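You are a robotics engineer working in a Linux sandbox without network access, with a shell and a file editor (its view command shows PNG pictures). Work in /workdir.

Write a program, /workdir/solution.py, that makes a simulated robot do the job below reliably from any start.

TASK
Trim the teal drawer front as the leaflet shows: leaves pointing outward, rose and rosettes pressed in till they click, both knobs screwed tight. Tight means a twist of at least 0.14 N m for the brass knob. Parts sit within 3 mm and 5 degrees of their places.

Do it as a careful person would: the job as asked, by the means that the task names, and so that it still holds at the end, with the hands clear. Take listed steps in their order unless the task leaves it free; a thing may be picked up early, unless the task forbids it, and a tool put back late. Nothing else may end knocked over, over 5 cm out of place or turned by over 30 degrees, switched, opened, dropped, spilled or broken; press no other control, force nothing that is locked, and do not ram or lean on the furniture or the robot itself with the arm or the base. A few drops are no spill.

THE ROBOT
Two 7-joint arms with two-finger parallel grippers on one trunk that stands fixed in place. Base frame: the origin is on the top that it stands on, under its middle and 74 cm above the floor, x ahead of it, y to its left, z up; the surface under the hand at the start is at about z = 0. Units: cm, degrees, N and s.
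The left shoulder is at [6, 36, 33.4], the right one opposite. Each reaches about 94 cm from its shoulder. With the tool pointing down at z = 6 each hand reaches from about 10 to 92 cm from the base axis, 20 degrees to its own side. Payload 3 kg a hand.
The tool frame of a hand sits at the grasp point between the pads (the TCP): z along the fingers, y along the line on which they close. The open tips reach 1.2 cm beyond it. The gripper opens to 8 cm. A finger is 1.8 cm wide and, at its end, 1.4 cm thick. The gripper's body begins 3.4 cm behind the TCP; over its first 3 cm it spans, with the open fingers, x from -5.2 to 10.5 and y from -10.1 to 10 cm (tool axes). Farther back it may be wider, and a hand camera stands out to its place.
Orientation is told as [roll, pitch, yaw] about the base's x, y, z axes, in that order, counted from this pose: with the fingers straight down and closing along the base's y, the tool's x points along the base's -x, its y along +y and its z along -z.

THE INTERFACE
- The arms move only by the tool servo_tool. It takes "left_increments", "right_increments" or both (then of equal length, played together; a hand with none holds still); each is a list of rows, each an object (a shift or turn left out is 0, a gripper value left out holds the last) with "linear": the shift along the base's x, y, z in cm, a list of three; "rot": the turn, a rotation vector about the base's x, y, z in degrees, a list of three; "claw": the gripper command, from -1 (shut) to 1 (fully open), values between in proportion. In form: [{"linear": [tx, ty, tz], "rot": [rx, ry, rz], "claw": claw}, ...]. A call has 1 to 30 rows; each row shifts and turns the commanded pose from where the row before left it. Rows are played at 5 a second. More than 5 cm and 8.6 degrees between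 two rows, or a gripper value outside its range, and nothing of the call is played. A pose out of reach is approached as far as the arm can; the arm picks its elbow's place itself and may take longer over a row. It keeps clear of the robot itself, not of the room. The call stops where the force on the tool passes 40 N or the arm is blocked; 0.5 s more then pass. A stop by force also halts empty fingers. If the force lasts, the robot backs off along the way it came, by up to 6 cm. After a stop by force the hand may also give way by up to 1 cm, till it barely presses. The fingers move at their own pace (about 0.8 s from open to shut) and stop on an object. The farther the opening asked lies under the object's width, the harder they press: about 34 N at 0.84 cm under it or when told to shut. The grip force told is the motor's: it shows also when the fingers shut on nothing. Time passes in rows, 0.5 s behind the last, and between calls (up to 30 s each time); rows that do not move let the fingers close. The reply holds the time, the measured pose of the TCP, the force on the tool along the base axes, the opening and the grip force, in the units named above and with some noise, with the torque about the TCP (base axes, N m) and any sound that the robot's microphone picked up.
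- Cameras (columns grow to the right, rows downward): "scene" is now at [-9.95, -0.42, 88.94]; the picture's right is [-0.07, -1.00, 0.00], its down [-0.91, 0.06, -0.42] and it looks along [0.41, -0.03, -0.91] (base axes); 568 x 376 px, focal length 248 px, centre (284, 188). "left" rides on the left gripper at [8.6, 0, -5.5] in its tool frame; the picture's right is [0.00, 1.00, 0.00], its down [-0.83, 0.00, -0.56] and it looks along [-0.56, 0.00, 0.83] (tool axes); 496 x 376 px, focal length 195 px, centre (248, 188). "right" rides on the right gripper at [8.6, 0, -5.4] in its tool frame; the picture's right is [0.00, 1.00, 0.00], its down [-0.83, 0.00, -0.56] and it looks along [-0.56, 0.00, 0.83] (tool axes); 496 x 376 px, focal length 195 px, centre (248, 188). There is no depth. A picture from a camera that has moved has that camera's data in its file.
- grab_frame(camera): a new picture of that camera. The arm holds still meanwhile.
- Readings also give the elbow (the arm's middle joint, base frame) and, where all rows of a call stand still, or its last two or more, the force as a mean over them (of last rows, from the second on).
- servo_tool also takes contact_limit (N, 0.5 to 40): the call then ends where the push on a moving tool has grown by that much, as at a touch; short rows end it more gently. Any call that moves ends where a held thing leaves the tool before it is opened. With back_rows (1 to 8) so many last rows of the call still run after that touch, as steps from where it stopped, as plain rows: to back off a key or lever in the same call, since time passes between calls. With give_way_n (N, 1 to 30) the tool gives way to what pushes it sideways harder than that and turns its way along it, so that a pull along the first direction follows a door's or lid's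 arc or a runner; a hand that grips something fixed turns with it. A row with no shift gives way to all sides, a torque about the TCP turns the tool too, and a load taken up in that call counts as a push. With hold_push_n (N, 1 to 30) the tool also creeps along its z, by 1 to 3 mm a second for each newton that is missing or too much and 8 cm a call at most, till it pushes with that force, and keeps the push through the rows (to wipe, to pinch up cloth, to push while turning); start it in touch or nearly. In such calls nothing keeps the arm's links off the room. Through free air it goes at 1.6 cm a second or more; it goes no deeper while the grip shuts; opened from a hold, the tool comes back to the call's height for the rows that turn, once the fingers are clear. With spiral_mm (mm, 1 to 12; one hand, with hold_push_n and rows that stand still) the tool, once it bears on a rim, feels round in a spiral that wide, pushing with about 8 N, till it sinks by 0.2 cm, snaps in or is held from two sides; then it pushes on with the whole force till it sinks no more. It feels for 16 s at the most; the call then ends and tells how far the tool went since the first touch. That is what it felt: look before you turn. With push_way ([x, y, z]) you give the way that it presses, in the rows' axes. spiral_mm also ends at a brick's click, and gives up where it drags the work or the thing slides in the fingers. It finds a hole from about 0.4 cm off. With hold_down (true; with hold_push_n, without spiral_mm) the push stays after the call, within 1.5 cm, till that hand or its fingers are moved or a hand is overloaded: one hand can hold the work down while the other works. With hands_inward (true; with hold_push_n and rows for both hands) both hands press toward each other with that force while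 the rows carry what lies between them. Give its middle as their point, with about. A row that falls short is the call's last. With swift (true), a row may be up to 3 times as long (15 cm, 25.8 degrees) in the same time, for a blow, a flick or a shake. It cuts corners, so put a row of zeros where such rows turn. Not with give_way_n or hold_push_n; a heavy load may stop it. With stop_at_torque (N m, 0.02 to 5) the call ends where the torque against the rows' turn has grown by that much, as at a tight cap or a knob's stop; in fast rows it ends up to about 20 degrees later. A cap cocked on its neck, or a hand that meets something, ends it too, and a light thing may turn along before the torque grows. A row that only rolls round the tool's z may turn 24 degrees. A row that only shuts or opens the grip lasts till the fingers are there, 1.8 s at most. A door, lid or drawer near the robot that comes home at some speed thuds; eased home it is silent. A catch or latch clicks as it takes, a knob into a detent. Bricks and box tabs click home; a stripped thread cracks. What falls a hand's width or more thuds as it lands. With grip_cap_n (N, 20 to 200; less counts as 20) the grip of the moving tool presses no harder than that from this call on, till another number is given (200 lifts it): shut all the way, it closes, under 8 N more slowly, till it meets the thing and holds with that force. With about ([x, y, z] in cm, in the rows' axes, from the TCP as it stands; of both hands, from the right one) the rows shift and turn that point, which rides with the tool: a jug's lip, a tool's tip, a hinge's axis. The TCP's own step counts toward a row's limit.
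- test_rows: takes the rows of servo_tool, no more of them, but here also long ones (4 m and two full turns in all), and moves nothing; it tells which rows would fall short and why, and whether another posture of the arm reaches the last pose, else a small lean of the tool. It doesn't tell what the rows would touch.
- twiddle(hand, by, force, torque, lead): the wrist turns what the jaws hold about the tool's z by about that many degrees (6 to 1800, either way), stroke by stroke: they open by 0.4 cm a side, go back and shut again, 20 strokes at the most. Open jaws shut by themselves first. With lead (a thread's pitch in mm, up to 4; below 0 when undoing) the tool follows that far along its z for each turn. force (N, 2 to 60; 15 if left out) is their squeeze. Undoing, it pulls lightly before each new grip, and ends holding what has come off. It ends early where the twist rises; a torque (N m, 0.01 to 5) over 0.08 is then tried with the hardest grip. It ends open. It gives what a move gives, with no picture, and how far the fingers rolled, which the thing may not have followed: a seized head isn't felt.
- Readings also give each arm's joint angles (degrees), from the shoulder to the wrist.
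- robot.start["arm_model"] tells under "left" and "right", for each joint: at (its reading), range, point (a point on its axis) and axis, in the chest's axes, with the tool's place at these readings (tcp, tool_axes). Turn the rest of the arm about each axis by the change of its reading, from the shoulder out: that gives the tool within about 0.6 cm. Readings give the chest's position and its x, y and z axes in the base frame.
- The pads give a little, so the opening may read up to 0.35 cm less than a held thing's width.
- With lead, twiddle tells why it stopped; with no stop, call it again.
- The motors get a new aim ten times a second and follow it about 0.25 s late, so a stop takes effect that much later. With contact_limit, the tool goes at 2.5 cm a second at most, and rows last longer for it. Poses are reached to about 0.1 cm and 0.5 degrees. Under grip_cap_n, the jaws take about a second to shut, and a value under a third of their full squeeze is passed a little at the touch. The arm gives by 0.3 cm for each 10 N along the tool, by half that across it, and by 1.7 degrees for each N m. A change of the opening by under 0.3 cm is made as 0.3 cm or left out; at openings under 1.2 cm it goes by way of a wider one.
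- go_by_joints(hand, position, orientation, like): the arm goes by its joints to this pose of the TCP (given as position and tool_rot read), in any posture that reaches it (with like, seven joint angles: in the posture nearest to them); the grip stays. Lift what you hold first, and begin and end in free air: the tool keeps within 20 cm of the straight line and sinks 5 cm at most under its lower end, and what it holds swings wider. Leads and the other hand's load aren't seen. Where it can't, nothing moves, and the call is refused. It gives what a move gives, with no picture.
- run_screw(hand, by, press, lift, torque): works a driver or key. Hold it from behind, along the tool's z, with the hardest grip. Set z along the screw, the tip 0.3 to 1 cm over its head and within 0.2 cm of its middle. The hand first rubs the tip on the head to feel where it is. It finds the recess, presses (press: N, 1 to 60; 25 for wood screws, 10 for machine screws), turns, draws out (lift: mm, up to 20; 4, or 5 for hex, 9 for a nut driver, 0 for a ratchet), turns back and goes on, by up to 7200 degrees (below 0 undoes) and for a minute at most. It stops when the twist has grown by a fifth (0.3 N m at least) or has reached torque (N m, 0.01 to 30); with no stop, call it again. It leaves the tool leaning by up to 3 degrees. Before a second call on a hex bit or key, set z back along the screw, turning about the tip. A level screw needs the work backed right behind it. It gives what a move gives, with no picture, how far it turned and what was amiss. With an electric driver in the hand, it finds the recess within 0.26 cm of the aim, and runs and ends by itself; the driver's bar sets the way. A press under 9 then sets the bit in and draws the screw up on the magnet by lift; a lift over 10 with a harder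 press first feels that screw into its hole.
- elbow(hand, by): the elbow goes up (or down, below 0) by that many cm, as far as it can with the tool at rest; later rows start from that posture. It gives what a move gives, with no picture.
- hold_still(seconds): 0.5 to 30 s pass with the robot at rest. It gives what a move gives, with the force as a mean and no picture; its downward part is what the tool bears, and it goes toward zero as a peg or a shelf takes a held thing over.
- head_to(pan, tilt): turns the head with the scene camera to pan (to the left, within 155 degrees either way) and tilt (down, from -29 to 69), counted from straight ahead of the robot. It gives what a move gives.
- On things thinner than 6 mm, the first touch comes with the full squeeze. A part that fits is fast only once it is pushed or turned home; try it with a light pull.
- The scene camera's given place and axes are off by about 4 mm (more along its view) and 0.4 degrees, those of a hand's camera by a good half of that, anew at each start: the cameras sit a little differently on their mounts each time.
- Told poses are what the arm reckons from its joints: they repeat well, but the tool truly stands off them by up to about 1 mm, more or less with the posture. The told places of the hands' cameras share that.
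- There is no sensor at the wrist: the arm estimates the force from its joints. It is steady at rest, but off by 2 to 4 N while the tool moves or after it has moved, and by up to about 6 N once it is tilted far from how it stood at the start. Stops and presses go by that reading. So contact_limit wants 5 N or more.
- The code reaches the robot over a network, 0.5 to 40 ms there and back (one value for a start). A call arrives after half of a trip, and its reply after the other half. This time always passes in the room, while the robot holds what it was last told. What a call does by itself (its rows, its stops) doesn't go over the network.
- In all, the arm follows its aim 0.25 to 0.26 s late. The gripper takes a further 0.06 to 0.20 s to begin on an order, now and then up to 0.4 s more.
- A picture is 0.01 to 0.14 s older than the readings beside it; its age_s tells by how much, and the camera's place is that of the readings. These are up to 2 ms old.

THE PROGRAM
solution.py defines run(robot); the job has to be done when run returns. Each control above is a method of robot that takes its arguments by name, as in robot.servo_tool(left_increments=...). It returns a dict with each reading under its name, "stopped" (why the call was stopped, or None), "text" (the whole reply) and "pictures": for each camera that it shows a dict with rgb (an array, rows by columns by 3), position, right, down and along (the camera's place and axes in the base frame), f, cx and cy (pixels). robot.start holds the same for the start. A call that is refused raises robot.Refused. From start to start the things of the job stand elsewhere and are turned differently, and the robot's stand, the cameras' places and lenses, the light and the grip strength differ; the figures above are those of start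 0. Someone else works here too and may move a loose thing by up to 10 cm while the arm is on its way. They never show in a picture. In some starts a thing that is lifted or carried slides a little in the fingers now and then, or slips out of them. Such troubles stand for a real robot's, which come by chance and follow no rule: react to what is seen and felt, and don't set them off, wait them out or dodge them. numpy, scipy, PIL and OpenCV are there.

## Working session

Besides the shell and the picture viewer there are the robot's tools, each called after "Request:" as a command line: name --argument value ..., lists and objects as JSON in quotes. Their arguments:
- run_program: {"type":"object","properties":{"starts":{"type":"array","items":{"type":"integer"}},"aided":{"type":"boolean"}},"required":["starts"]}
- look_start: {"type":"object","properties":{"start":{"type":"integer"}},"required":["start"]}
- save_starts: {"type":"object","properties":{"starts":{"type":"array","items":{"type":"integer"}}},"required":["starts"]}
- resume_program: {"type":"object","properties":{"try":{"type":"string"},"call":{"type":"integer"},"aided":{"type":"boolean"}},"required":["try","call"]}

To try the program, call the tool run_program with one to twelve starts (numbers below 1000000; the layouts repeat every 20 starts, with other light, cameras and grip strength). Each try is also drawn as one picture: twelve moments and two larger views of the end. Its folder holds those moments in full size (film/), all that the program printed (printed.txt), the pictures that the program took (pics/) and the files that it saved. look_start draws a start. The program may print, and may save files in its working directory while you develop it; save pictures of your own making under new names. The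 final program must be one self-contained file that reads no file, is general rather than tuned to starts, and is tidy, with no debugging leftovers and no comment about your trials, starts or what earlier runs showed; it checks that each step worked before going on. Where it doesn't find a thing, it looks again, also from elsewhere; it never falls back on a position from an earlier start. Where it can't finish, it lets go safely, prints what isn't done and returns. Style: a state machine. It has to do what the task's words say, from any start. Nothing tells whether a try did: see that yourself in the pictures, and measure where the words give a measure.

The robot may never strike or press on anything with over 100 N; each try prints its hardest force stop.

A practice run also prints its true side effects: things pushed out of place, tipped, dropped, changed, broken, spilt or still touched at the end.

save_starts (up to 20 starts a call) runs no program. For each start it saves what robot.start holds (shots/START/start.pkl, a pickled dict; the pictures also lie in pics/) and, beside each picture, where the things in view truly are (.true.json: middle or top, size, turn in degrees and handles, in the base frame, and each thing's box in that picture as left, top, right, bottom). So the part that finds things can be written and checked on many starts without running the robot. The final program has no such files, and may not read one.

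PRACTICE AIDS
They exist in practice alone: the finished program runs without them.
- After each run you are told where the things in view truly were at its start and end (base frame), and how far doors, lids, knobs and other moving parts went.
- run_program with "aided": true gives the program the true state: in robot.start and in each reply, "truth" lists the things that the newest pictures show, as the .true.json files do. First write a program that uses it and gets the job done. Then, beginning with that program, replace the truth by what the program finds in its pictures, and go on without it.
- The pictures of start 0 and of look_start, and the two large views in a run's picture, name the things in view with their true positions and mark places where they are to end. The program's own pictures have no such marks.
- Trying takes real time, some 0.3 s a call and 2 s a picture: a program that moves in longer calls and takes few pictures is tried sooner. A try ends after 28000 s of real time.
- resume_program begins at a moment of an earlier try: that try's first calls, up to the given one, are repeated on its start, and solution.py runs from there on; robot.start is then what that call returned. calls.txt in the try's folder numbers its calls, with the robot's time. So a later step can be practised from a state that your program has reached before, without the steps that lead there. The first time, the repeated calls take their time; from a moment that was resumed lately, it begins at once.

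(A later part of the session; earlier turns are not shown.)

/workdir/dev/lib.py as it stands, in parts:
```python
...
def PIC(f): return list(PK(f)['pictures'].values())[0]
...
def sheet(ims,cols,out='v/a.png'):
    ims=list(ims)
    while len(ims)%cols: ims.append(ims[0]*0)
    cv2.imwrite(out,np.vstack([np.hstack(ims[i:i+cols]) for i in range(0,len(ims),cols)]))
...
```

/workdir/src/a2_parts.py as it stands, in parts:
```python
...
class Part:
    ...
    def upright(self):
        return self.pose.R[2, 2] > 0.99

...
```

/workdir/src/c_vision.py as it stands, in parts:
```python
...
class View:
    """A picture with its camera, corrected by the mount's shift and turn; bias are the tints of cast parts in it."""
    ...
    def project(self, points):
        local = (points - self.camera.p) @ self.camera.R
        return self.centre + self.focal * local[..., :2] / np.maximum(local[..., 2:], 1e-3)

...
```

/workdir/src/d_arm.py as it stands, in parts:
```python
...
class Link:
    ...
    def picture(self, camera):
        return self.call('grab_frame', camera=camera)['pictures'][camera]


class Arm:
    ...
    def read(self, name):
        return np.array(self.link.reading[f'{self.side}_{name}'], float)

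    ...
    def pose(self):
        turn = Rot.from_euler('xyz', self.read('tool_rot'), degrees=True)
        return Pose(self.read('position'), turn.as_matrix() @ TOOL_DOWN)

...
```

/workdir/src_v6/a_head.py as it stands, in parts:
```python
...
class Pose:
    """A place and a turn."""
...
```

```bash
cd /workdir; cp dev/clean_v7.py solution.py; cat dev/lib.py; cat src/a2_parts.py; ls runs/030_start60/pics | head -100 | tr '\n' ' '
```

```text
import pickle,glob,time,sys,os
for _f in ('a_head','a2_parts','b_kin','c_vision','c2_parts','c3_lying','d_arm','d2_plan'):
    if os.path.exists(f'/workdir/src/{_f}.py'): exec(compile(open(f'/workdir/src/{_f}.py').read(),f'/workdir/src/{_f}.py','exec'))
def PK(f): return pickle.load(open(f,'rb'))
def PIC(f): return list(PK(f)['pictures'].values())[0]
SLOTS={LEAF:[(9.6,28.5),(9.6,23.5)],LONG:[(2.5,38.5),(2.5,33.5)],SHORT:[(-1.5,28.5),(-1.5,23.5)],ROSE:[(2,-31)],ROSETTE:[(-5.5,-24),(-5.5,-31),(-5.5,-38),(2,-24)],KNOB:[(9.5,-24),(9.5,-31)]}
def overlay(v,kind,pose,size=300,margin=1.25):
    pts,px,n=outline(v,kind,pose); c=(px.max(0)+px.min(0))/2; r=max(np.ptp(px,axis=0).max()/2*margin+4,20); s=size/2/r
    M=np.array([[-s,0,size/2+s*c[0]],[0,-s,size/2+s*c[1]]])
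    im=cv2.warpAffine(np.clip((v.picture['rgb'][...,::-1]/255.)**.75*255,0,255).astype(np.uint8),M,(size,size),flags=cv2.INTER_CUBIC)
    for p in px@M[:,:2].T+M[:,2]: cv2.circle(im,(int(p[0]+.5),int(p[1]+.5)),1,(0,0,255),-1)
    return im
def sheet(ims,cols,out='v/a.png'):
    ims=list(ims)
    while len(ims)%cols: ims.append(ims[0]*0)
    cv2.imwrite(out,np.vstack([np.hstack(ims[i:i+cols]) for i in range(0,len(ims),cols)]))
KINDS=CAST_KINDS+(KNOB,)
class _R:
    def __init__(s,n): s.start=PK(f'/workdir/shots/{n}/start.pkl')
def rig(n=0,xy=(26,-2.5)):
    b=Bench(); b.front=Pose.upright((*xy,3.3),0); l=Link(_R(n)); A=[Arm(l,s,b) for s in HANDS]
    for a,o in (A,A[::-1]): a.chain.obstacles=[MAST]+o.chain.limbs(o.rest_posture)
    return b,A
def lean_of(R): return round(float(np.degrees(np.arcsin(-R[2,0]))))
# ---------------------------------------------------------------- the parts and their places

def lathe(*rings):
    """Points of a round body, from (radius, height) pairs."""
    angles = np.radians(np.arange(0, 360, 10))
    return np.array([(r * np.cos(a), r * np.sin(a), z) for r, z in rings for a in angles])


def mirrored(*points):
    return np.array([(x, side * y, z) for x, y, z in points for side in (1, -1)])


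def moulding(length):
    """A bar, and the row of beads on it."""
    ends = (length / 2, -length / 2)
    beads = lathe(*[(0.38, end - np.sign(end) * 0.25) for end in ends], *[(0.15, end) for end in ends])[::3, ::-1]
    return mirrored(*product(ends, [0.7], (0, 0.9))), beads + 0.98 * UP


def sample_surface(piece, density):
    """Points spread evenly over a convex body, and the outward normals there."""
    hull = ConvexHull(piece)
    normals = hull.equations[:, :3]
    order = np.lexsort((np.arctan2(normals[:, 1], normals[:, 0]), normals[:, 2].round(2)))
    a, b, c = np.moveaxis(piece[hull.simplices[order]], 1, 0)
    areas = np.cumsum(np.linalg.norm(np.cross(b - a, c - a), axis=1)) / 2
    faces = np.searchsorted(areas, np.arange(0.5 / density, areas[-1], 1 / density))
    u, v = (np.arange(len(faces))[:, None] * step % 1 for step in (0.7549, 0.5698))
    return a[faces] + np.sqrt(u) * ((1 - v) * (b - a)[faces] + v * (c - a)[faces]), normals[order][faces]


@dataclass(eq=False)
class Kind:
    """A sort of part. Its frame lies in its foot, midway between its pins, with x along it."""
    name: str
    pieces: tuple
    height: float
    fixing: str
    pins: tuple = (0,)
    grips: tuple = (0,)
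    waist: float = 0.45
    pin_length: float = 0.8

    def __post_init__(self):
        self.body = np.vstack(self.pieces)
        self.length, self.width, _ = np.ptp(self.body, axis=0)
        self.round = len(self.pins) == 1
        self.pin_roots = np.outer(self.pins, [1.0, 0, 0])
        self.pin_bodies = [root + lathe((0.25, 0), (0.25, -self.pin_length))[::4] for root in self.pin_roots]
        self.shell = np.vstack([self.body, *self.pin_bodies] + [sample_surface(piece, 4)[0] for piece in self.pieces])
        self.corners = self.shell[ConvexHull(self.shell).vertices]

    def pinches(self, up):
        """Where jaws can hold it with this side up: (point between them, line on which they close, width)."""
        x, y, z = np.eye(3)
        spots = [along * x + self.waist * z for along in self.grips]
        if self.round:
            pairs = product(spots, [spin(yaw) @ y for yaw in range(0, 180, 30)] + [z])
        elif self is LEAF:
            pairs = [*product(spots, (x, y)), (0.6 * y - 0.2 * x, z), (-0.6 * y - 0.2 * x, z)]
        else:
            level = unit(np.cross(up, x))
            pairs = product(spots, (y, z) if np.abs(level).max() > 0.98 else (y, z, level))
        for spot, line in pairs:
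            span = ((self.corners if self.round else self.body) - spot) @ line
            yield spot + line * (span.max() + span.min()) / 2, line, round(np.ptp(span), 2)


LEAF_RIM = ((2.2, 0.12), (1.0, 0.6), (-0.4, 1.1), (-0.9, 1.15), (-2.7, 0.5))
LEAF_BODY = mirrored(*[(x, y, z) for x, y in LEAF_RIM for z in (0, 0.8)], (1, 0.4, 1.05), (-1.4, 0.6, 1.1))
LEAF = Kind('leaf', (LEAF_BODY,), 1.2, 'set', (-1.3, 1.3), (-0.7,))
LONG = Kind('long moulding', moulding(16), 1.4, 'set', (-5.8, 5.8), (0, 2, -2, 4, -4, 7.3, -7.3))
SHORT = Kind('short moulding', moulding(8), 1.4, 'set', (-1.8, 1.8), (0, 1.9, -1.9, 3.2, -3.2))
ROSE = Kind('rose', (lathe((2.3, 0), (2.3, 0.9), (2.05, 1.7), (1.2, 2.45)),), 2.6, 'click', waist=0.6)
ROSETTE = Kind('rosette', (lathe((1.5, 0), (1.5, 0.9), (1.25, 1.4), (0.7, 1.8)),), 1.9, 'click', waist=0.6)
KNOB_BODY = (lathe((1.1, 0), (1.1, 0.25), (0.58, 0.8)), lathe((0.58, 0.8), (0.58, 1.4)),
             lathe((0.58, 1.4), (1.5, 1.95), (1.5, 2.95), (0.8, 3.22)))
KNOB = Kind('knob', KNOB_BODY, 3.3, 'screw', waist=2.4, pin_length=0.9)
CAST_KINDS = (LEAF, LONG, SHORT, ROSE, ROSETTE)

# The leaflet's steps in their order: kind, place on the front (x across it, y along it) and turn.
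LEAFLET = ((ROSE, 0, 0, 0), (LEAF, 0, -5.6, -90), (LEAF, 0, 5.6, 90),
           (ROSETTE, -6, 10, 0), (ROSETTE, -6, -10, 0), (ROSETTE, 6, 10, 0), (ROSETTE, 6, -10, 0),
           (LONG, -6, 0, 90), (LONG, 6, 0, 90), (SHORT, 0, -10, 0), (SHORT, 0, 10, 0),
           (KNOB, 0, -15.2, 0), (KNOB, 0, 15.2, 0))


@dataclass(eq=False)
class Part:
    kind: Kind
    pose: Pose

    @property
    def centre(self):
        return self.pose(self.kind.height / 2 * UP)

    @property
    def upright(self):
        return self.pose.R[2, 2] > 0.99

    def sits_in(self, berth):
        """Whether the pins are in the holes that they take at this pose."""
        off = self.pose(self.kind.pin_roots) - berth(self.kind.pin_roots)
        return self.pose.R[2, 2] > 0.97 and (np.abs(off) < [0.45, 0.45, self.kind.pin_length - 0.3]).all()

    def distance(self, points):
        """How far points lie outside the part's footprint, seen from above."""
        reach = (self.kind.length - self.kind.width) / 2
        middle = (self.kind.body[:, 0].max() + self.kind.body[:, 0].min()) / 2
        ends = self.pose([(middle - reach, 0, 0), (middle + reach, 0, 0)])[:, :2]
        return segment_distance(np.atleast_2d(points)[:, :2], *ends) - self.kind.width / 2


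def boxes(*spans):
    """Lower and upper corners, from the ranges of x, y and z."""
    return np.array(spans, float).reshape(-1, 3, 2).transpose(0, 2, 1)


def box_gaps(points, corners):
    """Signed distances of points from boxes; the result's first axis runs over the boxes."""
    middles, sizes = corners.mean(1).T, np.ptp(corners, axis=1).T
    beyond = np.abs(points.reshape(-1, len(middles)).T[:, None].copy() - middles[..., None]) - sizes[..., None] / 2
    gaps = np.sqrt((np.maximum(beyond, 0) ** 2).sum(0)) + np.minimum(beyond.max(0), 0)
    return gaps.reshape(len(corners), *points.shape[:-1])


class Bench:
    """The drawer front, the parts, and in the front's frame the table, board, trays, rails, leaflet and wall."""

    BLOCKS = boxes((-99, 99, -99, 99, -99, -FRONT_HEIGHT), (-11, 24, -43, 43, -99, -1.8),
                   (-6, 13.5, 21, 41.2, -99, -TRAY_DEPTH), (-8, 12.2, -40.7, -21.5, -99, -TRAY_DEPTH),
                   (-9.7, 9.7, -12.5, 12.5, -99, -0.7), (-6, 6, -19.2, 19.2, -99, -0.7), (-8.7, 8.7, -18, 18, -99, 0))
    LEAFLET_FRAME = Pose(np.array([25, 0, -FRONT_HEIGHT]), turned([0, 27, 0]))
    LEAFLET_BOX = boxes((-0.5, 15, -24, 24, -2, 30))
    WALL = 45

    def __init__(self):
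        self.front = Pose.upright((200, 0, FRONT_HEIGHT), 0)  # out of reach, till it is found
        self.loose, self.seated = [], []

    @property
    def parts(self):
        return self.loose + [Part(part.kind, self.front @ part.pose) for part in self.seated]

    @property
    def ceiling(self):
        """The height above which things can be carried about."""
        return max([self.front.p[2] + CARRY_HEIGHT] + [part.centre[2] + 2.4 for part in self.loose])

    def gap(self, points):
        """How far points are from all this."""
        local = self.front.inverse()(points)
        leaflet = box_gaps(self.LEAFLET_FRAME.inverse()(local), self.LEAFLET_BOX)[0]
        return np.min([box_gaps(local, self.BLOCKS).min(0), leaflet, self.WALL - local[..., 0]], axis=0)

    def above(self, tool, load):
        """The tool raised till it and its load, given as points in its frame, clear all parts."""
        return tool.raised(self.ceiling - tool(np.vstack([HAND_CORNERS, load]))[:, 2].min())

    def level(self, point):
        """Height of the surface under a point."""
        under = box_gaps(self.front.inverse()(point)[:2], self.BLOCKS[..., :2]) < 0
        return self.front.p[2] + self.BLOCKS[under, 1, 2].max(initial=-FRONT_HEIGHT)

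    def room(self, part, pose):
        """How far a part at this pose is from the blocks, and from the other parts."""
        shell = pose(part.kind.shell)
        others = np.vstack([other.pose(other.kind.shell) for other in self.parts if other is not part])
        return np.array([self.gap(shell).min(), KDTree(others).query(shell)[0].min()])

    def hit(self, eye, rays):
        """Where rays from eye first meet the blocks; far away if they miss them."""
        local = (rays @ self.front.R + 1e-9).astype(np.float32)
        nearest = np.full(rays.shape[:-1], 300, np.float32)
        for low, high in (self.BLOCKS - self.front.inverse()(eye)).astype(np.float32):
            enter, leave = np.minimum(low / local, high / local).max(-1), np.maximum(low / local, high / local).min(-1)
            nearest = np.where((0 < enter) & (enter < leave), np.minimum(nearest, enter), nearest)
        return eye + nearest[..., None] * rays


000_left.json 000_left.png 000_right.json 000_right.png 000_scene.json 000_scene.png 005_scene.json 005_scene.png 008_left.json 008_left.png 011_left.json 011_left.png 013_left.json 013_left.png 023_left.json 023_left.png 028_right.json 028_right.png 030_right.json 030_right.png 033_right.json 033_right.png 042_right.json 042_right.png 044_scene.json 044_scene.png 046_left.json 046_left.png 048_right.json 048_right.png 055_left.json 055_left.png 063_left.json 063_left.png 072_scene.json 072_scene.png 074_left.json 074_left.png 076_right.json 076_right.png 081_left.json 081_left.png 086_left.json 086_left.png 091_left.json 091_left.png 094_left.json 094_left.png 113_scene.json 113_scene.png 115_left.json 115_left.png 117_right.json 117_right.png 121_left.json 121_left.png 123_left.json 123_left.png 127_left.json 127_left.png 129_left.json 129_left.png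 139_left.json 139_left.png 150_left.json 150_left.png 161_right.json 161_right.png 170_right.json 170_right.png 172_right.json 172_right.png 182_right.json 182_right.png 190_right.json 190_right.png 197_right.json 197_right.png 199_right.json 199_right.png 208_right.json 208_right.png 220_left.json 220_left.png 227_left.json 227_left.png 229_left.json 229_left.png 240_left.json 240_left.png 249_left.json 249_left.png 256_left.json 256_left.png 258_left.json 258_left.png 269_left.json 269_left.png 280_left.json 280_left.png 
```

```bash
cd /workdir; cat src/c2_parts.py; grep -n "^def \|^class \|^    def " src/c_vision.py
```

```text
def contrast(view, kind, on_front):
    """A picture whose value rises from a part of this kind to the ground beside it."""
    warm, green, yellow = tints(view.rgb)
    if on_front:
        return -0.25 * warm if kind is KNOB else 0.7 * green
    return -0.6 * yellow if kind is KNOB else warm


def outline(view, kind, pose):
    """A part's outline in a view: its points in the part's frame, their pixels, and outward normals there."""
    projected = [view.project(pose(piece)).astype(np.float32) for piece in kind.pieces]
    hulls = [cv2.convexHull(pixels, returnPoints=False)[:, 0] for pixels in projected]
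    points, normals = [], []
    for piece, pixels, hull in zip(kind.pieces, projected, hulls):
        for a, b in zip(hull, np.roll(hull, -1)):
            edge = pixels[b] - pixels[a]
            length = np.linalg.norm(edge)
            count = int(np.clip(length / 2 + 0.5, 1, 60))
            points.append(piece[a] + np.outer((np.arange(count) + 0.5) / count, piece[b] - piece[a]))
            normals.append(np.tile(edge[::-1] * [1, -1] / length, (count, 1)))
    points, normals = np.vstack(points), np.vstack(normals)
    pixels = view.project(pose(points))
    shown = ((pixels > 3) & (pixels < 2 * view.centre - 3)).all(1)
    for corners, hull in zip(projected, hulls):
        shown &= [cv2.pointPolygonTest(corners[hull], floats(p), False) < 0 for p in pixels + normals]
    return points[shown], pixels[shown], normals[shown]


def nudged(pose, by):
    """The pose after a shift and a turn (six numbers) in its own frame."""
    return pose @ Pose(by[:3], turned(by[3:]))


def fit_outline(view, kind, pose, picture, freedoms, slack):
    """Moves a part's pose, within the freedoms of nudged, till its outline lies on edges up to slack away.

    Returns the pose and the share of the outline that the picture bears out.
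    """
    scale = view.focal / np.linalg.norm(pose.p - view.camera.p)
    basis = np.diag([0.01, 0.01, 0.01, 0.1, 0.1, 0.1])[list(freedoms)]
    for reach in np.maximum(np.array([1, 1, 0.5, 0.25, 0, 0]) * slack * scale, 2.5):
        points, pixels, normals = outline(view, kind, pose)
        if len(points) < 12:
            return pose, 0.0
        steps = np.arange(-reach - 1.5, reach + 1.6, 0.25)
        spots = (pixels[:, None] + steps[:, None] * normals[:, None]).astype(np.float32)
        profiles = cv2.remap(picture, spots, None, cv2.INTER_LINEAR, borderMode=cv2.BORDER_REPLICATE)
        rises = profiles[:, 12:] - profiles[:, :-12]
        offsets = steps[6:-6][np.argmax(rises * (1 - 0.3 * (steps[6:-6] / reach) ** 2), axis=1)]
        strength = np.clip(rises.max(1) / 0.06 - 1, 0, 1)
        slopes = np.array([((view.project(nudged(pose, b)(points)) - pixels) * normals).sum(1) for b in basis]).T
        slopes = np.column_stack([slopes, np.ones(len(points))])
        x = np.zeros(slopes.shape[1])
        for spread in np.linspace(reach, 0.7, 6):
            weights = strength / (1 + ((offsets - slopes @ x) / spread) ** 2) ** 2
            stiffness = np.diag(np.r_[np.full(len(basis), 0.002), 0.2 * len(points)])
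            x = np.linalg.solve((slopes.T * weights) @ slopes + stiffness, slopes.T @ (weights * offsets))
        pose = nudged(pose, x[:-1] @ basis)
    return pose, float(np.mean(strength * (np.abs(offsets - slopes @ x) < 1.3)))


def fit_standing(view, kind, pose, picture, slack=0.6):
    return fit_outline(view, kind, pose, picture, (0, 1) if kind.round else (0, 1, 5), slack)


def guess_parts(view, kinds, middle, picture, levels, waist):
    """Rough parts from the patches of picture, at any of these levels, that have the size of one of the kinds."""
    cell, guesses = 0.1, []
    values, places, seen = view.plan(middle + waist * UP, 20, cell, picture)
    values = np.where(seen, cv2.GaussianBlur(values, (0, 0), 1), -9)
    for level in levels:
        mask = cv2.morphologyEx((values < level).astype(np.uint8), cv2.MORPH_CLOSE, disc(7))
        for cells in blobs(cv2.morphologyEx(mask, cv2.MORPH_OPEN, disc(5))):
            centre, length, width, heading = footprint(places[tuple(cells.T)])
            for kind in kinds:
                excess = np.array([length - kind.length, width - kind.width])
                if excess.min() > -0.7 and excess.max() < 1.2 and len(cells) * cell ** 2 > 0.5 * length * width:
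                    guesses += [(np.abs(excess).sum(), Part(kind, Pose.upright(centre - waist * UP, heading + turn)))
                                for turn in ((0, 180) if kind is LEAF else (0,))]
    kept = []
    for _, part in sorted(guesses, key=lambda guess: guess[0]):
        if not any(part.kind is other.kind and np.linalg.norm(part.pose.p - other.pose.p) < 0.4
                   and (part.kind is not LEAF or abs(wrap(part.pose.yaw - other.pose.yaw)) < 90) for other in kept):
            kept.append(part)
    return kept


def find_parts(view, middle):
    """The parts that stand on wood round middle, at its height."""
    found = []
    for kinds, levels, waist, enough in (((KNOB,), np.arange(-0.5, -0.25, 0.03), 2.5, 0.55),
                                         (CAST_KINDS, np.arange(0.02, 0.62, 0.035), 0.8, 0.7)):
        picture = contrast(view, kinds[0], False)
        for guess in guess_parts(view, kinds, middle, picture, levels, waist):
            pose, share = fit_standing(view, guess.kind, guess.pose, picture)
            if share > enough:
                found.append((share + 0.02 * guess.kind.length, Part(guess.kind, pose)))
    parts = []
    for _, part in sorted(found, key=lambda fit: -fit[0]):
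        if all(other.distance(part.pose.p)[0] > 0.3 for other in parts):
            parts.append(part)
    return parts


3:def disc(diameter):
8:def tints(rgb):
14:def camera_pose(picture):
19:class View:
22:    def __init__(self, picture, mount=np.zeros(6), bias=np.zeros(3)):
29:    def rgb(self):
32:    def project(self, points):
36:    def shows(self, points):
39:    def rays(self, pixels):
42:    def plan(self, middle, reach, cell, picture=None):
52:def blobs(mask):
59:def footprint(points):
65:def find_front(view):
79:def find_holes(view, middle, reach, in_front):
102:def match_holes(holes, front, slack):
114:def calibrate(pictures, front, level=None):
124:    def misfit(x):
138:def track_front(view, front, near):
146:    def misfit(x):
```

```bash
cd /workdir; export OMP_NUM_THREADS=1; ls runs/025_start40/*.pkl | xargs -n1 basename | tr '\n' ' '; sed -n 1,52p src/c_vision.py; grep -n "CHECK\|HOVER\|picture\|PLAN" runs/025_start40/log.txt | sed -n 10,60p | cut -c1-160
```

```text
data.pkl p001_start.pkl p002_start.pkl p003_start.pkl p004_start.pkl p005_start.pkl p006_start.pkl p007_start.pkl p008_start.pkl p009_start.pkl p010_start.pkl p011_start.pkl p012_start.pkl p013_rose0.pkl p014_rose0.pkl p015_rose0.pkl p016_rose0.pkl p017_leaf1.pkl p018_leaf1.pkl p019_leaf1.pkl p020_leaf1.pkl p021_leaf2.pkl p022_leaf2.pkl p023_leaf2.pkl p024_leaf2.pkl p025_rosette3.pkl p026_rosette3.pkl p027_rosette3.pkl p028_rosette3.pkl p029_rosette4.pkl p030_rosette4.pkl p031_rosette4.pkl p032_rosette4.pkl p033_rosette5.pkl p034_rosette5.pkl p035_rosette5.pkl p036_rosette5.pkl p037_rosette6.pkl p038_rosette6.pkl p039_rosette6.pkl p040_rosette6.pkl p041_long7.pkl p042_long7.pkl p043_long7.pkl p044_long7.pkl p045_long8.pkl p046_long8.pkl p047_long8.pkl p048_long8.pkl p049_short9.pkl p050_short9.pkl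 p051_short9.pkl p052_short9.pkl p053_short10.pkl p054_short10.pkl p055_short10.pkl p056_short10.pkl p057_knob11.pkl p058_knob11.pkl p059_knob11.pkl p060_knob11.pkl p061_knob12.pkl p062_knob12.pkl p063_knob12.pkl p064_knob12.pkl p065_knob12.pkl # ---------------------------------------------------------------- seeing

def disc(diameter):
    size = 2 * int(diameter / 2) + 1
    return cv2.getStructuringElement(cv2.MORPH_ELLIPSE, (size, size))


def tints(rgb):
    """Colour measures that shade hardly changes: (warm like wood, green like the front, yellow like brass)."""
    red, green, blue = np.moveaxis(np.log(rgb + 3), -1, 0)
    return red - blue, green - red, green - blue


def camera_pose(picture):
    return Pose(np.array(picture['position'], float),
                np.array([picture['right'], picture['down'], picture['along']], float).T)


class View:
    """A picture with its camera, corrected by the mount's shift and turn; bias are the tints of cast parts in it."""

    def __init__(self, picture, mount=np.zeros(6), bias=np.zeros(3)):
        self.picture, self.bias = picture, bias
        self.camera = camera_pose(picture) @ Pose(mount[:3], turned(mount[3:]))
        self.focal = picture['f']
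        self.centre = np.array([picture['cx'], picture['cy']]) - 0.5

    @property
    def rgb(self):
        return cv2.GaussianBlur(self.picture['rgb'].astype(np.float32), (0, 0), 0.6)

    def project(self, points):
        local = (points - self.camera.p) @ self.camera.R
        return self.centre + self.focal * local[..., :2] / np.maximum(local[..., 2:], 1e-3)

    def shows(self, points):
        return (np.abs(self.project(points) - self.centre) < self.centre).all(-1)

    def rays(self, pixels):
        return np.insert((pixels - self.centre) / self.focal, 2, 1, axis=-1) @ self.camera.R.T

    def plan(self, middle, reach, cell, picture=None):
        """The level plane through middle as seen from above: values, the cells' places, and which are in view."""
        x, y = (np.arange(-r, r, cell) for r in np.broadcast_to(reach, 2))
        places = middle + np.stack(np.meshgrid(x, y, [0.0], indexing='ij'), -1)[:, :, 0]
        pixels = self.project(places).astype(np.float32)
        picture = self.rgb if picture is None else picture
        values = cv2.remap(picture, pixels, None, cv2.INTER_LINEAR, borderMode=cv2.BORDER_REPLICATE)
        return values, places, self.shows(places)


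def blobs(mask):
37:37   picture p010_start
38:38   picture p011_start
39:39   picture p012_start
41:PLAN rose0 left [ 27.96 -33.64   2.75] [0.  0.  1.5] yaw -180 lean 0 w 4.6 second None seat  berth [26.1 -2.6  3.4] cpu 7
46:44   picture p013_rose0
47:HOVER [-0.02  0.21  0.  ] 0.1 1.0
53:50   picture p014_rose0
56:52   picture p015_rose0
66:61   picture p016_rose0
67:CHECK [-0.01 -0.    0.  ] 0.0 1.0 
74:PLAN leaf1 right [35.57 20.91  2.7 ] [-0.7  0.   1.5] yaw -178 lean 0 w 2.3 second None seat  berth [25.9 -8.   3.4] cpu 8
80:71   picture p017_leaf1
81:HOVER [-0.02  0.06  0.  ] 0.2 1.0
89:79   picture p018_leaf1
92:81   picture p019_leaf1
104:91   picture p020_leaf1
105:CHECK [ 0.02 -0.02  0.  ] -0.1 0.91 
112:PLAN leaf2 right [35.56 25.99  2.7 ] [-0.7  0.   1.5] yaw 2 lean 0 w 2.3 second None seat  berth [25.9  3.1  3.4] cpu 9
115:98   picture p021_leaf2
116:HOVER [ 0.21 -0.01  0.  ] -0.3 0.93
123:105   picture p022_leaf2
126:107   picture p023_leaf2
134:114   picture p024_leaf2
135:CHECK [ 0.05 -0.02  0.  ] 0.1 0.79 
142:PLAN rosette3 left [ 27.97 -26.6    2.75] [0.  0.  1.5] yaw 0 lean 0 w 3.0 second None seat  berth [19.9  7.5  3.4] cpu 18
149:125   picture p025_rosette3
150:HOVER [-0.03  0.17  0.  ] 0.1 0.95
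156:131   picture p026_rosette3
159:133   picture p027_rosette3
169:141   picture p028_rosette3
170:CHECK [ 0.06 -0.    0.  ] -0.0 1.0 
177:PLAN rosette4 left [ 20.41 -26.62   2.75] [0.13 0.   1.49] yaw -180 lean 8 w 3.0 second None seat  berth [ 19.7 -12.4   3.4] cpu 24
181:149   picture p029_rosette4
182:HOVER [0.02 0.16 0.  ] 0.1 0.86
190:157   picture p030_rosette4
193:159   picture p031_rosette4
202:167   picture p032_rosette4
203:CHECK [0.04 0.01 0.  ] -0.0 0.82 
210:PLAN rosette5 left [ 20.45 -33.66   2.75] [-0.01 -0.    1.76] yaw -150 lean 25 w 3.0 second None seat  berth [32.   7.6  3.4] cpu 49
215:176   picture p033_rosette5
216:HOVER [-0.01  0.21  0.  ] 0.1 0.89
224:184   picture p034_rosette5
227:186   picture p035_rosette5
236:194   picture p036_rosette5
237:CHECK [-0.04 -0.02  0.  ] -0.0 1.0 
244:PLAN rosette6 right [ 20.46 -40.72   2.75] [-0.25 -0.    1.6 ] yaw -180 lean 15 w 3.0 second None seat  berth [ 31.7 -12.4   3.4] cpu 60
254:208   picture p037_rosette6
255:HOVER [-0.07  0.17  0.  ] 0.1 0.96
263:216   picture p038_rosette6
272:222   picture p039_rosette6
283:231   picture p040_rosette6
```

```bash
cd /workdir; export OMP_NUM_THREADS=1; cat > dev/pet.py <<'E'
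exec(open('dev/lib.py').read())
ims=[]
for f,kind,p in (('p013_rose0',ROSE,(27.96,-33.45,2.75)),('p016_rose0',ROSE,(26.1,-2.6,3.4)),('p025_rosette3',ROSETTE,(27.97,-26.45,2.75)),('p028_rosette3',ROSETTE,(19.95,7.5,3.4)),('p032_rosette4',ROSETTE,(19.75,-12.4,3.4)),('p040_rosette6',ROSETTE,(31.7,-12.4,3.4))):
    v=View(PIC(f'runs/025_start40/{f}.pkl')); pose=Pose.upright(p,0)
    px=v.project(pose(kind.body)); c=(px.max(0)+px.min(0))/2; r=np.ptp(px,axis=0).max()*0.65; size=400; s=size/2/r
    M=np.array([[s,0,size/2-s*c[0]],[0,s,size/2-s*c[1]]])
    ims.append(cv2.warpAffine(v.picture['rgb'][...,::-1].copy(),M,(size,size),flags=cv2.INTER_CUBIC)); print(f,r/0.65)
sheet(ims,3)
E
python3 dev/pet.py
```

```text
p013_rose0 61.703166968893754
p016_rose0 65.87425254683271
p025_rosette3 40.366002235102144
p028_rosette3 42.05450296001899
p032_rosette4 43.55967342064207
p040_rosette6 45.24328136687865
```

View /workdir/v/a.png

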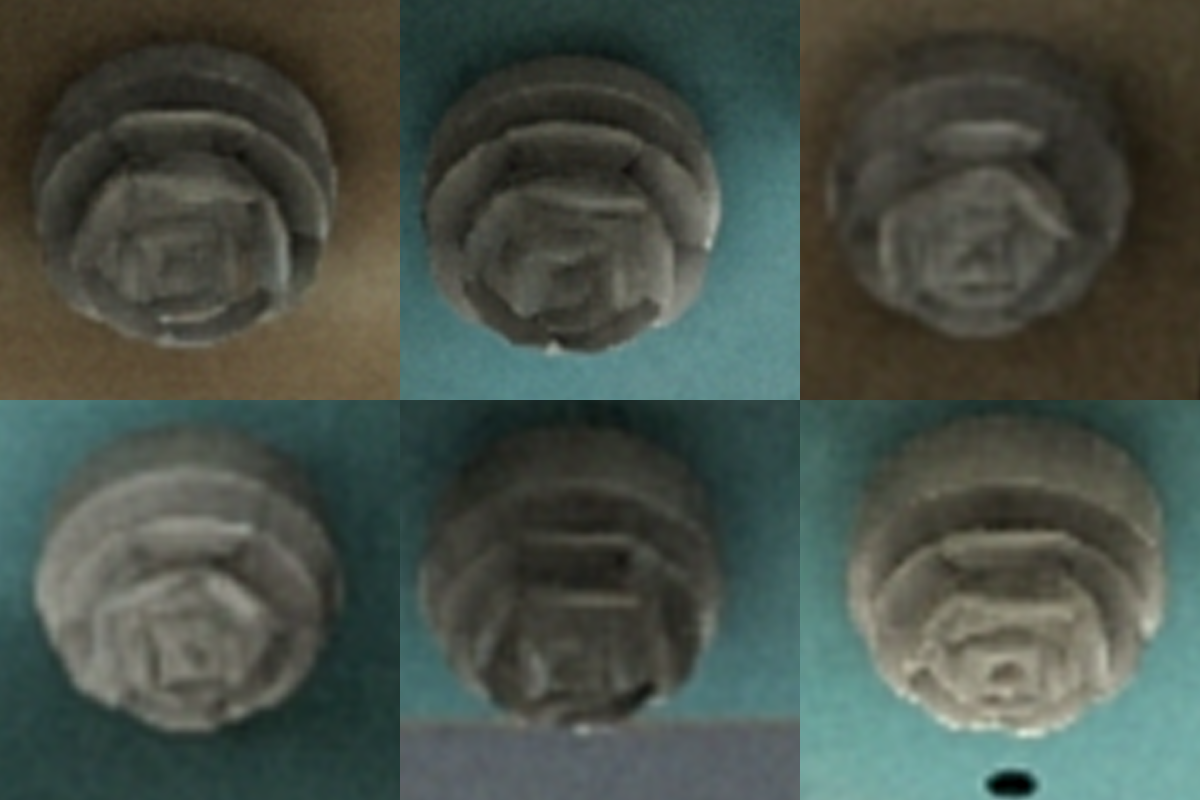

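```bash
cd /workdir; for s in 24 37; do echo == $s; grep -n "DROP\|FOUND\|EXAMINED\|TROUBLE\|^PLAN" runs/029_start$s/log.txt | awk '/DROP rosette/{c++} c==1' | head -32 | cut -c1-260; done
```

```text
== 24
360:DROP rosette [-5.4  8.2  7.9]
372:FOUND [(0.4, [4.5, 25.1, 1.2]), (0.39, [4.5, 25.1, 1.3]), (0.39, [4.5, 25.0, 1.3])]
373:EXAMINED 0 [] 
389:EXAMINED 4 [(0.29, [31.12, 7.95, 4.7], 155), (0.28, [31.3, 7.88, 4.52], 35)] ('TRUTH', [25.5, -16.5, 3.3], -90.0, 0, [1.9, 4.6])
402:EXAMINED 4 [(-0.07, [20.75, -1.64, 3.78], 49), (-0.07, [21.03, -1.61, 3.79], 140)] ('TRUTH', [25.5, -16.5, 3.3], -90.0, 0, [1.9, 4.6])
421:EXAMINED 4 [(0.65, [12.17, 36.13, 1.29], 125), (0.65, [12.01, 37.57, 1.33], 131)] ('TRUTH', [5.1, 25.1, 1.4], -175.0, 143, [-0.8, 3.6])
422:EXAMINED 0 [] 
436:EXAMINED 4 [(0.49, [21.17, -13.73, 12.24], 90), (0.47, [28.03, -22.58, 5.55], 119)] ('TRUTH', [25.5, -16.5, 3.3], -90.0, 0, [1.9, 4.6])
451:EXAMINED 4 [(0.37, [37.14, 44.67, 13.4], 96), (0.28, [32.83, 44.46, 12.5], 100)] ('TRUTH', [5.1, 25.1, 1.4], -175.0, 143, [-0.8, 3.6])
470:EXAMINED 4 [(0.43, [36.89, -29.9, 4.02], 120), (0.42, [37.0, -30.11, 3.99], 120)] ('TRUTH', [25.5, -30.5, 3.3], -90.0, 0, [1.9, 4.6])
487:EXAMINED 4 [(0.78, [56.06, 27.41, 2.75], 49), (0.77, [55.95, 19.51, 2.65], 56)] ('TRUTH', [5.1, 25.1, 1.4], -175.0, 143, [-0.8, 3.6])
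504:EXAMINED 3 [(0.89, [56.96, 34.34, 1.42], 155), (0.8, [56.0, 33.75, 1.28], 99)] ('TRUTH', [5.1, 25.1, 1.4], -175.0, 143, [-0.8, 3.6])
506:PLAN rosette3 left [57.02 34.11  1.92] [ 0.68  0.38 -0.44] yaw 85 lean -36 w 3.0 second (3.0, array([-0. , -0. ,  1.5])) tray  berth [ 33.  -16.5   2.7] cpu 139
514:TROUBLE grasp rosette3 Trouble('the fingers missed the rosette')
524:FOUND [(0.39, [4.5, 25.1, 1.2]), (0.39, [4.4, 25.0, 1.7]), (0.39, [4.5, 25.0, 1.8])]
525:EXAMINED 0 [] 
535:EXAMINED 4 [(0.4, [30.78, -30.49, 3.97], 120), (0.38, [30.88, -30.48, 3.96], 120)] ('TRUTH', [25.5, -30.5, 3.3], -90.0, 0, [1.9, 4.6])
552:EXAMINED 4 [(0.5, [56.11, 46.0, 1.42], 104), (0.47, [56.03, 45.65, 1.37], 101)] ('TRUTH', [5.1, 25.1, 1.4], -175.0, 143, [-0.8, 3.6])
567:EXAMINED 4 [(-0.07, [20.82, -1.72, 3.61], 55), (-0.07, [20.78, -1.61, 3.75], 49)] ('TRUTH', [25.5, -16.5, 3.3], -90.0, 0, [1.9, 4.6])
586:EXAMINED 4 [(0.65, [13.0, 35.48, 1.99], 127), (0.62, [12.41, 37.34, 1.82], 122)] ('TRUTH', [5.1, 25.1, 1.4], -175.0, 143, [-0.8, 3.6])
587:EXAMINED 0 [] 
601:EXAMINED 4 [(0.47, [22.22, -14.84, 11.97], 81), (0.46, [27.95, -22.56, 5.22], 118)] ('TRUTH', [25.5, -16.5, 3.3], -90.0, 0, [1.9, 4.6])
616:EXAMINED 4 [(0.3, [31.95, 44.32, 12.9], 97), (0.22, [30.12, 51.08, 1.5], 67)] ('TRUTH', [5.1, 25.1, 1.4], -175.0, 143, [-0.8, 3.6])
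635:EXAMINED 4 [(0.43, [37.16, -29.91, 4.03], 120), (0.41, [37.31, -30.93, 4.04], 120)] ('TRUTH', [25.5, -30.5, 3.3], -90.0, 0, [1.9, 4.6])
650:EXAMINED 4 [(0.76, [56.09, 27.31, 2.66], 52), (0.76, [55.91, 24.23, 3.59], 124)] ('TRUTH', [5.1, 25.1, 1.4], -175.0, 143, [-0.8, 3.6])
667:EXAMINED 3 [(0.9, [56.98, 34.02, 1.26], 156), (0.86, [57.07, 33.27, 1.34], 153)] ('TRUTH', [5.1, 25.1, 1.4], -175.0, 143, [-0.8, 3.6])
669:PLAN rosette3 left [57.03 33.8   1.76] [ 0.66  0.38 -0.46] yaw 84 lean -36 w 3.0 second (3.0, array([-0. , -0. ,  1.5])) tray  berth [ 33.  -16.5   2.7] cpu 224
680:TROUBLE grasp rosette3 Trouble('the fingers missed the rosette')
690:FOUND [(0.44, [38.7, -26.8, 5.4]), (0.41, [38.5, -25.4, 5.1]), (0.39, [38.6, -29.8, 5.7])]
700:EXAMINED 4 [(0.67, [37.55, -30.79, 3.86], 156), (0.66, [37.46, -31.56, 3.79], 178)] ('TRUTH', [25.5, -30.5, 3.3], -90.0, 0, [1.9, 4.6])
709:EXAMINED 4 [(0.28, [42.26, -30.44, 3.98], 120), (0.26, [42.16, -30.58, 4.05], 120)] ('TRUTH', [25.5, -30.5, 3.3], -90.0, 0, [1.9, 4.6])
710:EXAMINED 0 [] 
== 37
417:DROP rosette [-0.6  0.1  7.7]
428:FOUND [(0.53, [-3.0, -26.5, 2.6]), (0.53, [-3.0, -26.8, 2.1]), (0.53, [-3.0, -26.5, 2.7])]
447:EXAMINED 1 [] 
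476:EXAMINED 3 [(0.38, [25.92, -7.03, 3.82], 2), (0.24, [25.96, -7.07, 4.34], 27)] ('TRUTH', [20.5, -26.5, 3.3], -90.0, 0, [1.9, 4.6])
491:EXAMINED 4 [(0.23, [1.34, 3.22, 2.09], 110), (0.19, [3.03, 1.91, 2.78], 110)] ('TRUTH', [-3.0, -26.2, 1.3], -140.0, 32, [-0.8, 3.3])
512:EXAMINED 4 [(0.61, [10.6, 31.71, 1.49], 124), (0.61, [8.94, 29.75, 2.09], 127)] ('TRUTH', [20.5, -26.5, 3.3], -90.0, 0, [1.9, 4.6])
513:EXAMINED 0 [] 
537:EXAMINED 4 [(0.49, [17.39, -11.44, 5.1], 58), (0.46, [28.88, -21.92, 4.05], 65)] ('TRUTH', [20.5, -26.5, 3.3], -90.0, 0, [1.9, 4.6])
554:EXAMINED 4 [(0.42, [22.76, 41.21, 2.79], 101), (0.4, [22.22, 42.13, 1.99], 140)] ('TRUTH', [20.5, -26.5, 3.3], -90.0, 0, [1.9, 4.6])
573:EXAMINED 4 [(0.56, [31.74, -40.55, 4.06], 120), (0.52, [35.35, -40.51, 4.08], 120)] ('TRUTH', [20.5, -40.5, 3.3], -90.0, 0, [1.9, 4.6])
591:EXAMINED 4 [(0.8, [51.08, 16.73, 2.61], 56), (0.78, [50.94, 16.78, 2.73], 48)] ('TRUTH', [20.5, -26.5, 3.3], -90.0, 0, [1.9, 4.6])
604:EXAMINED 3 [(0.88, [50.83, 16.37, 3.44], 97), (0.83, [50.83, 13.54, 3.62], 99)] ('TRUTH', [20.5, -26.5, 3.3], -90.0, 0, [1.9, 4.6])
606:PLAN rosette3 right [50.29 16.37  3.51] [0.8  0.   0.19] yaw 0 lean 20 w 3.0 second (3.0, array([0. , 0. , 1.5])) tray  berth [ 27.9 -26.5   2.7] cpu 211
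620:TROUBLE grasp rosette3 Trouble('the fingers missed the rosette')
633:FOUND [(0.53, [-2.9, -26.8, 1.8]), (0.53, [-2.9, -27.0, 1.4]), (0.52, [-2.9, -27.0, 1.6])]
642:EXAMINED 0 [] 
658:EXAMINED 3 [(0.57, [58.06, 22.81, 1.34], 134), (0.54, [58.1, 22.81, 1.35], 137)] ('TRUTH', [20.5, -26.5, 3.3], -90.0, 0, [1.9, 4.6])
678:EXAMINED 4 [(0.22, [3.16, 1.76, 2.78], 110), (0.22, [2.65, 2.09, 2.49], 112)] ('TRUTH', [-3.0, -26.2, 1.3], -140.0, 32, [-0.8, 3.3])
699:EXAMINED 4 [(0.62, [8.98, 29.68, 2.0], 128), (0.59, [10.36, 30.17, 2.19], 126)] ('TRUTH', [-3.0, -26.2, 1.3], -140.0, 32, [-0.8, 3.3])
700:EXAMINED 0 [] 
724:EXAMINED 4 [(0.52, [17.23, -11.02, 4.66], 61), (0.49, [28.85, -21.7, 4.21], 71)] ('TRUTH', [20.5, -26.5, 3.3], -90.0, 0, [1.9, 4.6])
741:EXAMINED 4 [(0.41, [22.45, 41.08, 1.42], 92), (0.41, [22.91, 42.06, 1.86], 139)] ('TRUTH', [20.5, -26.5, 3.3], -90.0, 0, [1.9, 4.6])
760:EXAMINED 4 [(0.57, [31.34, -40.61, 4.04], 120), (0.56, [31.7, -40.56, 4.04], 120)] ('TRUTH', [20.5, -40.5, 3.3], -90.0, 0, [1.9, 4.6])
778:EXAMINED 4 [(0.8, [51.01, 16.71, 2.7], 54), (0.79, [51.11, 16.67, 4.07], 40)] ('TRUTH', [20.5, -26.5, 3.3], -90.0, 0, [1.9, 4.6])
791:EXAMINED 3 [(0.89, [50.89, 16.47, 4.41], 97), (0.82, [50.83, 13.83, 3.72], 99)] ('TRUTH', [20.5, -26.5, 3.3], -90.0, 0, [1.9, 4.6])
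793:PLAN rosette3 right [50.35 16.48  4.47] [ 0.13 -0.    0.45] yaw 179 lean -44 w 3.0 second (3.0, array([0. , 0. , 1.5])) tray  berth [ 27.9 -26.5   2.7] cpu 299
808:TROUBLE grasp rosette3 Trouble('the fingers missed the rosette')
821:FOUND [(0.53, [-2.8, -27.0, 1.4]), (0.53, [-2.8, -26.8, 1.9]), (0.53, [-2.9, -27.2, 0.9])]
822:EXAMINED 0 [] 
831:EXAMINED 2 [(0.87, [51.5, 23.56, 1.43], 154), (0.76, [50.74, 24.56, 2.19], 98)] ('TRUTH', [20.5, -26.5, 3.3], -90.0, 0, [1.9, 4.6])
848:EXAMINED 4 [(0.17, [50.91, 28.02, 2.47], 118), (0.14, [52.05, 33.31, 1.42], 87)] ('TRUTH', [20.5, -26.5, 3.3], -90.0, 0, [1.9, 4.6])
866:EXAMINED 4 [(0.18, [2.94, 1.85, 2.63], 110), (0.18, [3.34, 1.68, 3.76], 158)] ('TRUTH', [-3.0, -26.2, 1.3], -140.0, 32, [-0.8, 3.3])
```

```bash
cd /workdir; cat src/c3_lying.py
```

```text
# ---------------------------------------------------------------- finding a stray part that lies anyhow

BEARINGS = np.array(list(product(range(-4, 5), repeat=3))) + 0.01
# Rounds of a pose search: points on the part, poses kept, first and last stride, and steps.
ROUGH_SEARCH = ((200, 50, 0.6, 0.15, 12),)
EXACT_SEARCH = ROUGH_SEARCH + ((700, 10, 0.2, 0.05, 10), (1600, 2, 0.1, 0.02, 16))


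def cast_tints(view, parts):
    """The tints that the cast parts have in this camera."""
    tops = [part.pose(lathe((0.25, 0.8 * part.kind.height))) for part in parts if part.kind is not KNOB]
    tops = np.reshape(tops, (-1, 3))
    columns, rows = view.project(tops[view.shows(tops)]).round().astype(int).T
    if not len(rows):
        raise Trouble('no cast part is in view')
    return np.median(np.array(tints(view.rgb))[:, rows, columns], axis=1)


def ramp(values, zero, one):
    return np.clip((values - zero) / (one - zero), -1, 1)


class Skin:
    """Points all over a kind of part, with what a picture should show there and the bearings from which it can."""

    def __init__(self, kind, count):
        self.kind = kind
        density = count / sum(ConvexHull(piece).area for piece in kind.pieces)
        samples = [sample_surface(piece, density) for piece in kind.pieces]
        samples += [sample_surface(pin, 4 * density) for pin in kind.pin_bodies]
        points, normals = (np.vstack(column) for column in zip(*samples))
        walls = np.flatnonzero((np.abs(normals[:, 2]) < 0.1) & (np.abs(points[:, 2] - 0.4) < 0.4) & (kind is not KNOB))
        rims = points[walls] * [1, 1, 0] + np.outer(np.arange(len(walls)) % 2, (0.8 if kind is LEAF else 0.9) * UP)
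        self.points, self.normals = np.vstack([points, rims]), np.vstack([normals, normals[walls]])
        self.rim, self.pin = np.arange(len(self.points)) >= len(points), self.points[:, 2] < -0.01
        self.relief = np.select([self.pin, self.points[:, 2] > 0.92], [0, 0.4], -0.4) * (kind is not KNOB)
        self.grain = unit(np.cross(self.normals, UP) + [1e-3, 0, 0])
        self.weights = np.select([self.rim, self.pin], [1.5 / max(1, len(walls)), 2 / count], 4 / count)
        self.shows = ~np.any([self.meets(piece, BEARINGS) for piece in (*kind.pieces, *kind.pin_bodies)], axis=0)
        self.covers = np.any([self.meets(piece, -BEARINGS) for piece in kind.pieces], axis=0)

    def meets(self, piece, bearings):
        """Whether the ray from each point along each bearing runs through a convex piece."""
        enter, leave = np.full((2, len(self.points), len(bearings)), [[[0.03]], [[np.inf]]], np.float32)
        for *normal, offset in np.unique(ConvexHull(piece).equations.round(3), axis=0):
            slopes = (bearings @ normal + 1e-9).astype(np.float32)
            crossing = -(self.points @ normal + offset + 0.02).astype(np.float32)[:, None] / slopes
            enter = np.where(slopes < 0, np.maximum(enter, crossing), enter)
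            leave = np.where(slopes > 0, np.minimum(leave, crossing), leave)
        return enter < leave


class Evidence:
    """What each pixel of a view says, from -1 to 1, about showing a stray part; known parts say nothing."""

    def __init__(self, view, kind, bench):
        self.view, self.kind, self.bench = view, kind, bench
        rgb = cv2.GaussianBlur(view.rgb, (0, 0), 0.6)
        warm, green, yellow = (tint - bias for tint, bias in zip(tints(rgb), view.bias))
        self.ground = bench.hit(view.camera.p, view.rays(np.stack(np.meshgrid(*map(np.arange, rgb.shape[1::-1])), -1)))
        depth = np.linalg.norm(self.ground - view.camera.p, axis=-1)
        if kind is KNOB:
            gleam = np.minimum(np.minimum(ramp(rgb[..., 1], 190, 220), ramp(np.abs(green - 0.05), 0.09, 0.04)), 0.5)
            close = depth < 35
            top, side = (np.maximum(ramp(yellow - close * more, 0.33, 0.43), gleam) for more in (0.14, 0.24))
            pin = np.minimum(ramp(np.abs(warm + 0.1), 0.25, 0.15), 0.5)
        else:
            table = cv2.dilate((self.ground[..., 2] < 0.5).astype(np.uint8), disc(9))
            pale = ramp(warm + np.where(table, 0.12, 0.25), 0, 0.06)
            top = np.minimum(pale, ramp(warm, 0.15, 0.09))
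            side = np.minimum(pale, np.interp(warm, [0.09, 0.18, 0.3, 0.4], [1, 0.3, 0, -1]))
            pin = np.minimum(ramp(warm, 0.15, 0.25), 0.5)
        trust = np.clip(rgb.mean(-1) / 15 - 0.5, 0, 1)
        for part in bench.parts:
            if view.shows(part.pose.p):
                hull = cv2.convexHull(view.project(part.pose(part.kind.corners)).round().astype(np.int32))
                cv2.fillConvexPoly(trust, hull, 0)
                cv2.polylines(trust, [hull], True, 0, 3)
        self.odds = np.dstack([top * trust, side * trust, pin * trust, depth]).astype(np.float32)
        down, across = np.gradient(np.log(rgb.mean(-1) + 8))
        self.texture = cv2.GaussianBlur(np.dstack([across * across, 2 * across * down, down * down]), (0, 0), 1)

    def discount(self, earlier):
        """Outside the trays, lets nothing count that looked like a part in an earlier view from the same place."""
        before = cv2.dilate(cv2.blur(Evidence(earlier, self.kind, self.bench).odds[..., 0], (2, 2)), disc(3))
        trays = np.abs(self.ground[..., 2] - self.bench.front.p[2] + TRAY_DEPTH) < 0.03
        self.odds[(before > 0.05) & ~trays, :3] = 0
        return self

    def spots(self, height):
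        """Places, at a height above the bench, of the pixels that speak for a part."""
        ground = self.ground[cv2.blur(self.odds[..., 0], (3, 3)) > 0.5]
        back = self.view.camera.p - ground
        return ground + back * height / np.maximum(back[:, 2:], height)

    def support(self, skin, places, turns):
        """How well the picture bears out a part at each of many poses: about 1 at best."""
        inverses = turns.transpose(0, 2, 1)
        points = places[:, None] + skin.points @ inverses
        rays = (self.view.camera.p - places)[:, None] @ turns - skin.points
        ranges = np.sqrt(np.einsum('pnk,pnk->pn', rays, rays))
        bearing = np.arange(len(skin.points)), (np.rint(rays * (4 / ranges[..., None])) @ [81, 9, 1] + 364).astype(int)
        pixels = self.view.project(points).astype(np.float32)
        top, side, pin, depth = np.moveaxis(cv2.remap(self.odds, pixels, None, cv2.INTER_LINEAR), -1, 0)
        uu, uv, vv = np.moveaxis(cv2.remap(self.texture, pixels, None, cv2.INTER_LINEAR), -1, 0)
        u, v = np.moveaxis(self.view.project(points + skin.grain @ inverses) - pixels, -1, 0)
        scale = u * u + v * v + 1
        along = np.abs(uu * u * u + uv * u * v + vv * v * v)
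        across = np.sqrt(np.abs(uu + vv - along / scale))
        rough = np.sqrt(np.where(skin.kind.round & (skin.relief > 0), np.abs(uu + vv) * scale, along))
        body = np.where(turns[:, 2] @ skin.normals.T > 0.5, top, side)
        body += skin.relief * ramp(rough, 0.3, 0.48) * (body > 0)
        odds = np.where(skin.pin, pin - skin.covers[bearing] * side, body)
        odds *= np.maximum(np.einsum('pnk,nk->pn', rays, skin.normals), 0) / ranges
        odds = np.where(skin.rim, across / (across + 0.04) - 0.4, odds)
        return (odds * skin.shows[bearing] * (ranges < depth + 0.5)) @ skin.weights


def distinct(kind, scores, centres, turns):
    """Numbers of the best poses that differ clearly from each other."""
    order = np.argsort(-scores)
    traits = np.hstack([(centres - centres[order[0]]) / 3, 2 * turns[..., 2], turns[..., 0] * (kind is LEAF)])
    return order[np.sort(np.unique(np.rint(traits[order]), axis=0, return_index=True)[1])]


def fit_stray(sights, kind, bench, near, radius, rounds):
    """(support, part) for poses in which a part may lie within radius of a place, the best first."""
    middle, rng = kind.height / 2 * UP, np.random.default_rng(0)
    spots = np.vstack([sight.spots(height) for sight in sights for height in (middle[2], middle[2] + kind.pin_length)])
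    spots = spots[np.linalg.norm(spots - near, axis=1) < radius]
    spots = spots[bench.gap(spots) > 0.2]
    if not len(spots):
        return []

    def support(skin, centres, turns):
        places = centres - turns @ middle
        sunk = -bench.gap(places[:, None] + skin.points[~skin.pin][::len(skin.points) // 60] @ turns.transpose(0, 2, 1))
        level = 0.03 * np.exp(100 * (turns[:, 2, 2] ** 2 - 1))
        seen = np.mean([sight.support(skin, places, turns) for sight in sights], axis=0)
        return seen + level - np.maximum(sunk.max(1) - 0.15, 0)

    spread = [180, 90 if kind.round else 6, 180]
    turns = Rot.from_euler('ZYX', rng.uniform(-1, 1, (6000, 3)) * spread, degrees=True).as_matrix()
    centres = rng.choice(spots, len(turns)) + rng.normal(0, 0.2, (len(turns), 3))
    scores = support(Skin(kind, 120), centres, turns)
    for points, kept, first, last, steps in rounds:
        skin, best = Skin(kind, points), distinct(kind, scores, centres, turns)[:kept]
        centres, turns = centres[best], turns[best]
        for stride in np.geomspace(first, last, steps):
            jumps = rng.normal(0, stride, (16 * len(best), 6)) * rng.integers(2, size=(16 * len(best), 6))
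            jumps[::16] = 0
            centres = centres.repeat(16, 0) + jumps[:, :3]
            turns = turns.repeat(16, 0) @ turned(120 * jumps[:, 3:] / [kind.width, kind.length, kind.length])
            scores = support(skin, centres, turns)
            winners = 16 * np.arange(len(best)) + scores.reshape(-1, 16).argmax(1)
            scores, centres, turns = scores[winners], centres[winners], turns[winners]
    if kind.round:
        level = unit(np.cross(turns[..., 2], UP) + [0, 1e-6, 0])
        turns = np.stack([np.cross(level, turns[..., 2]), level, turns[..., 2]], axis=-1)
    return [(scores[i], Part(kind, Pose(centres[i] - turns[i] @ middle, turns[i]))) for i in np.argsort(-scores)]
```

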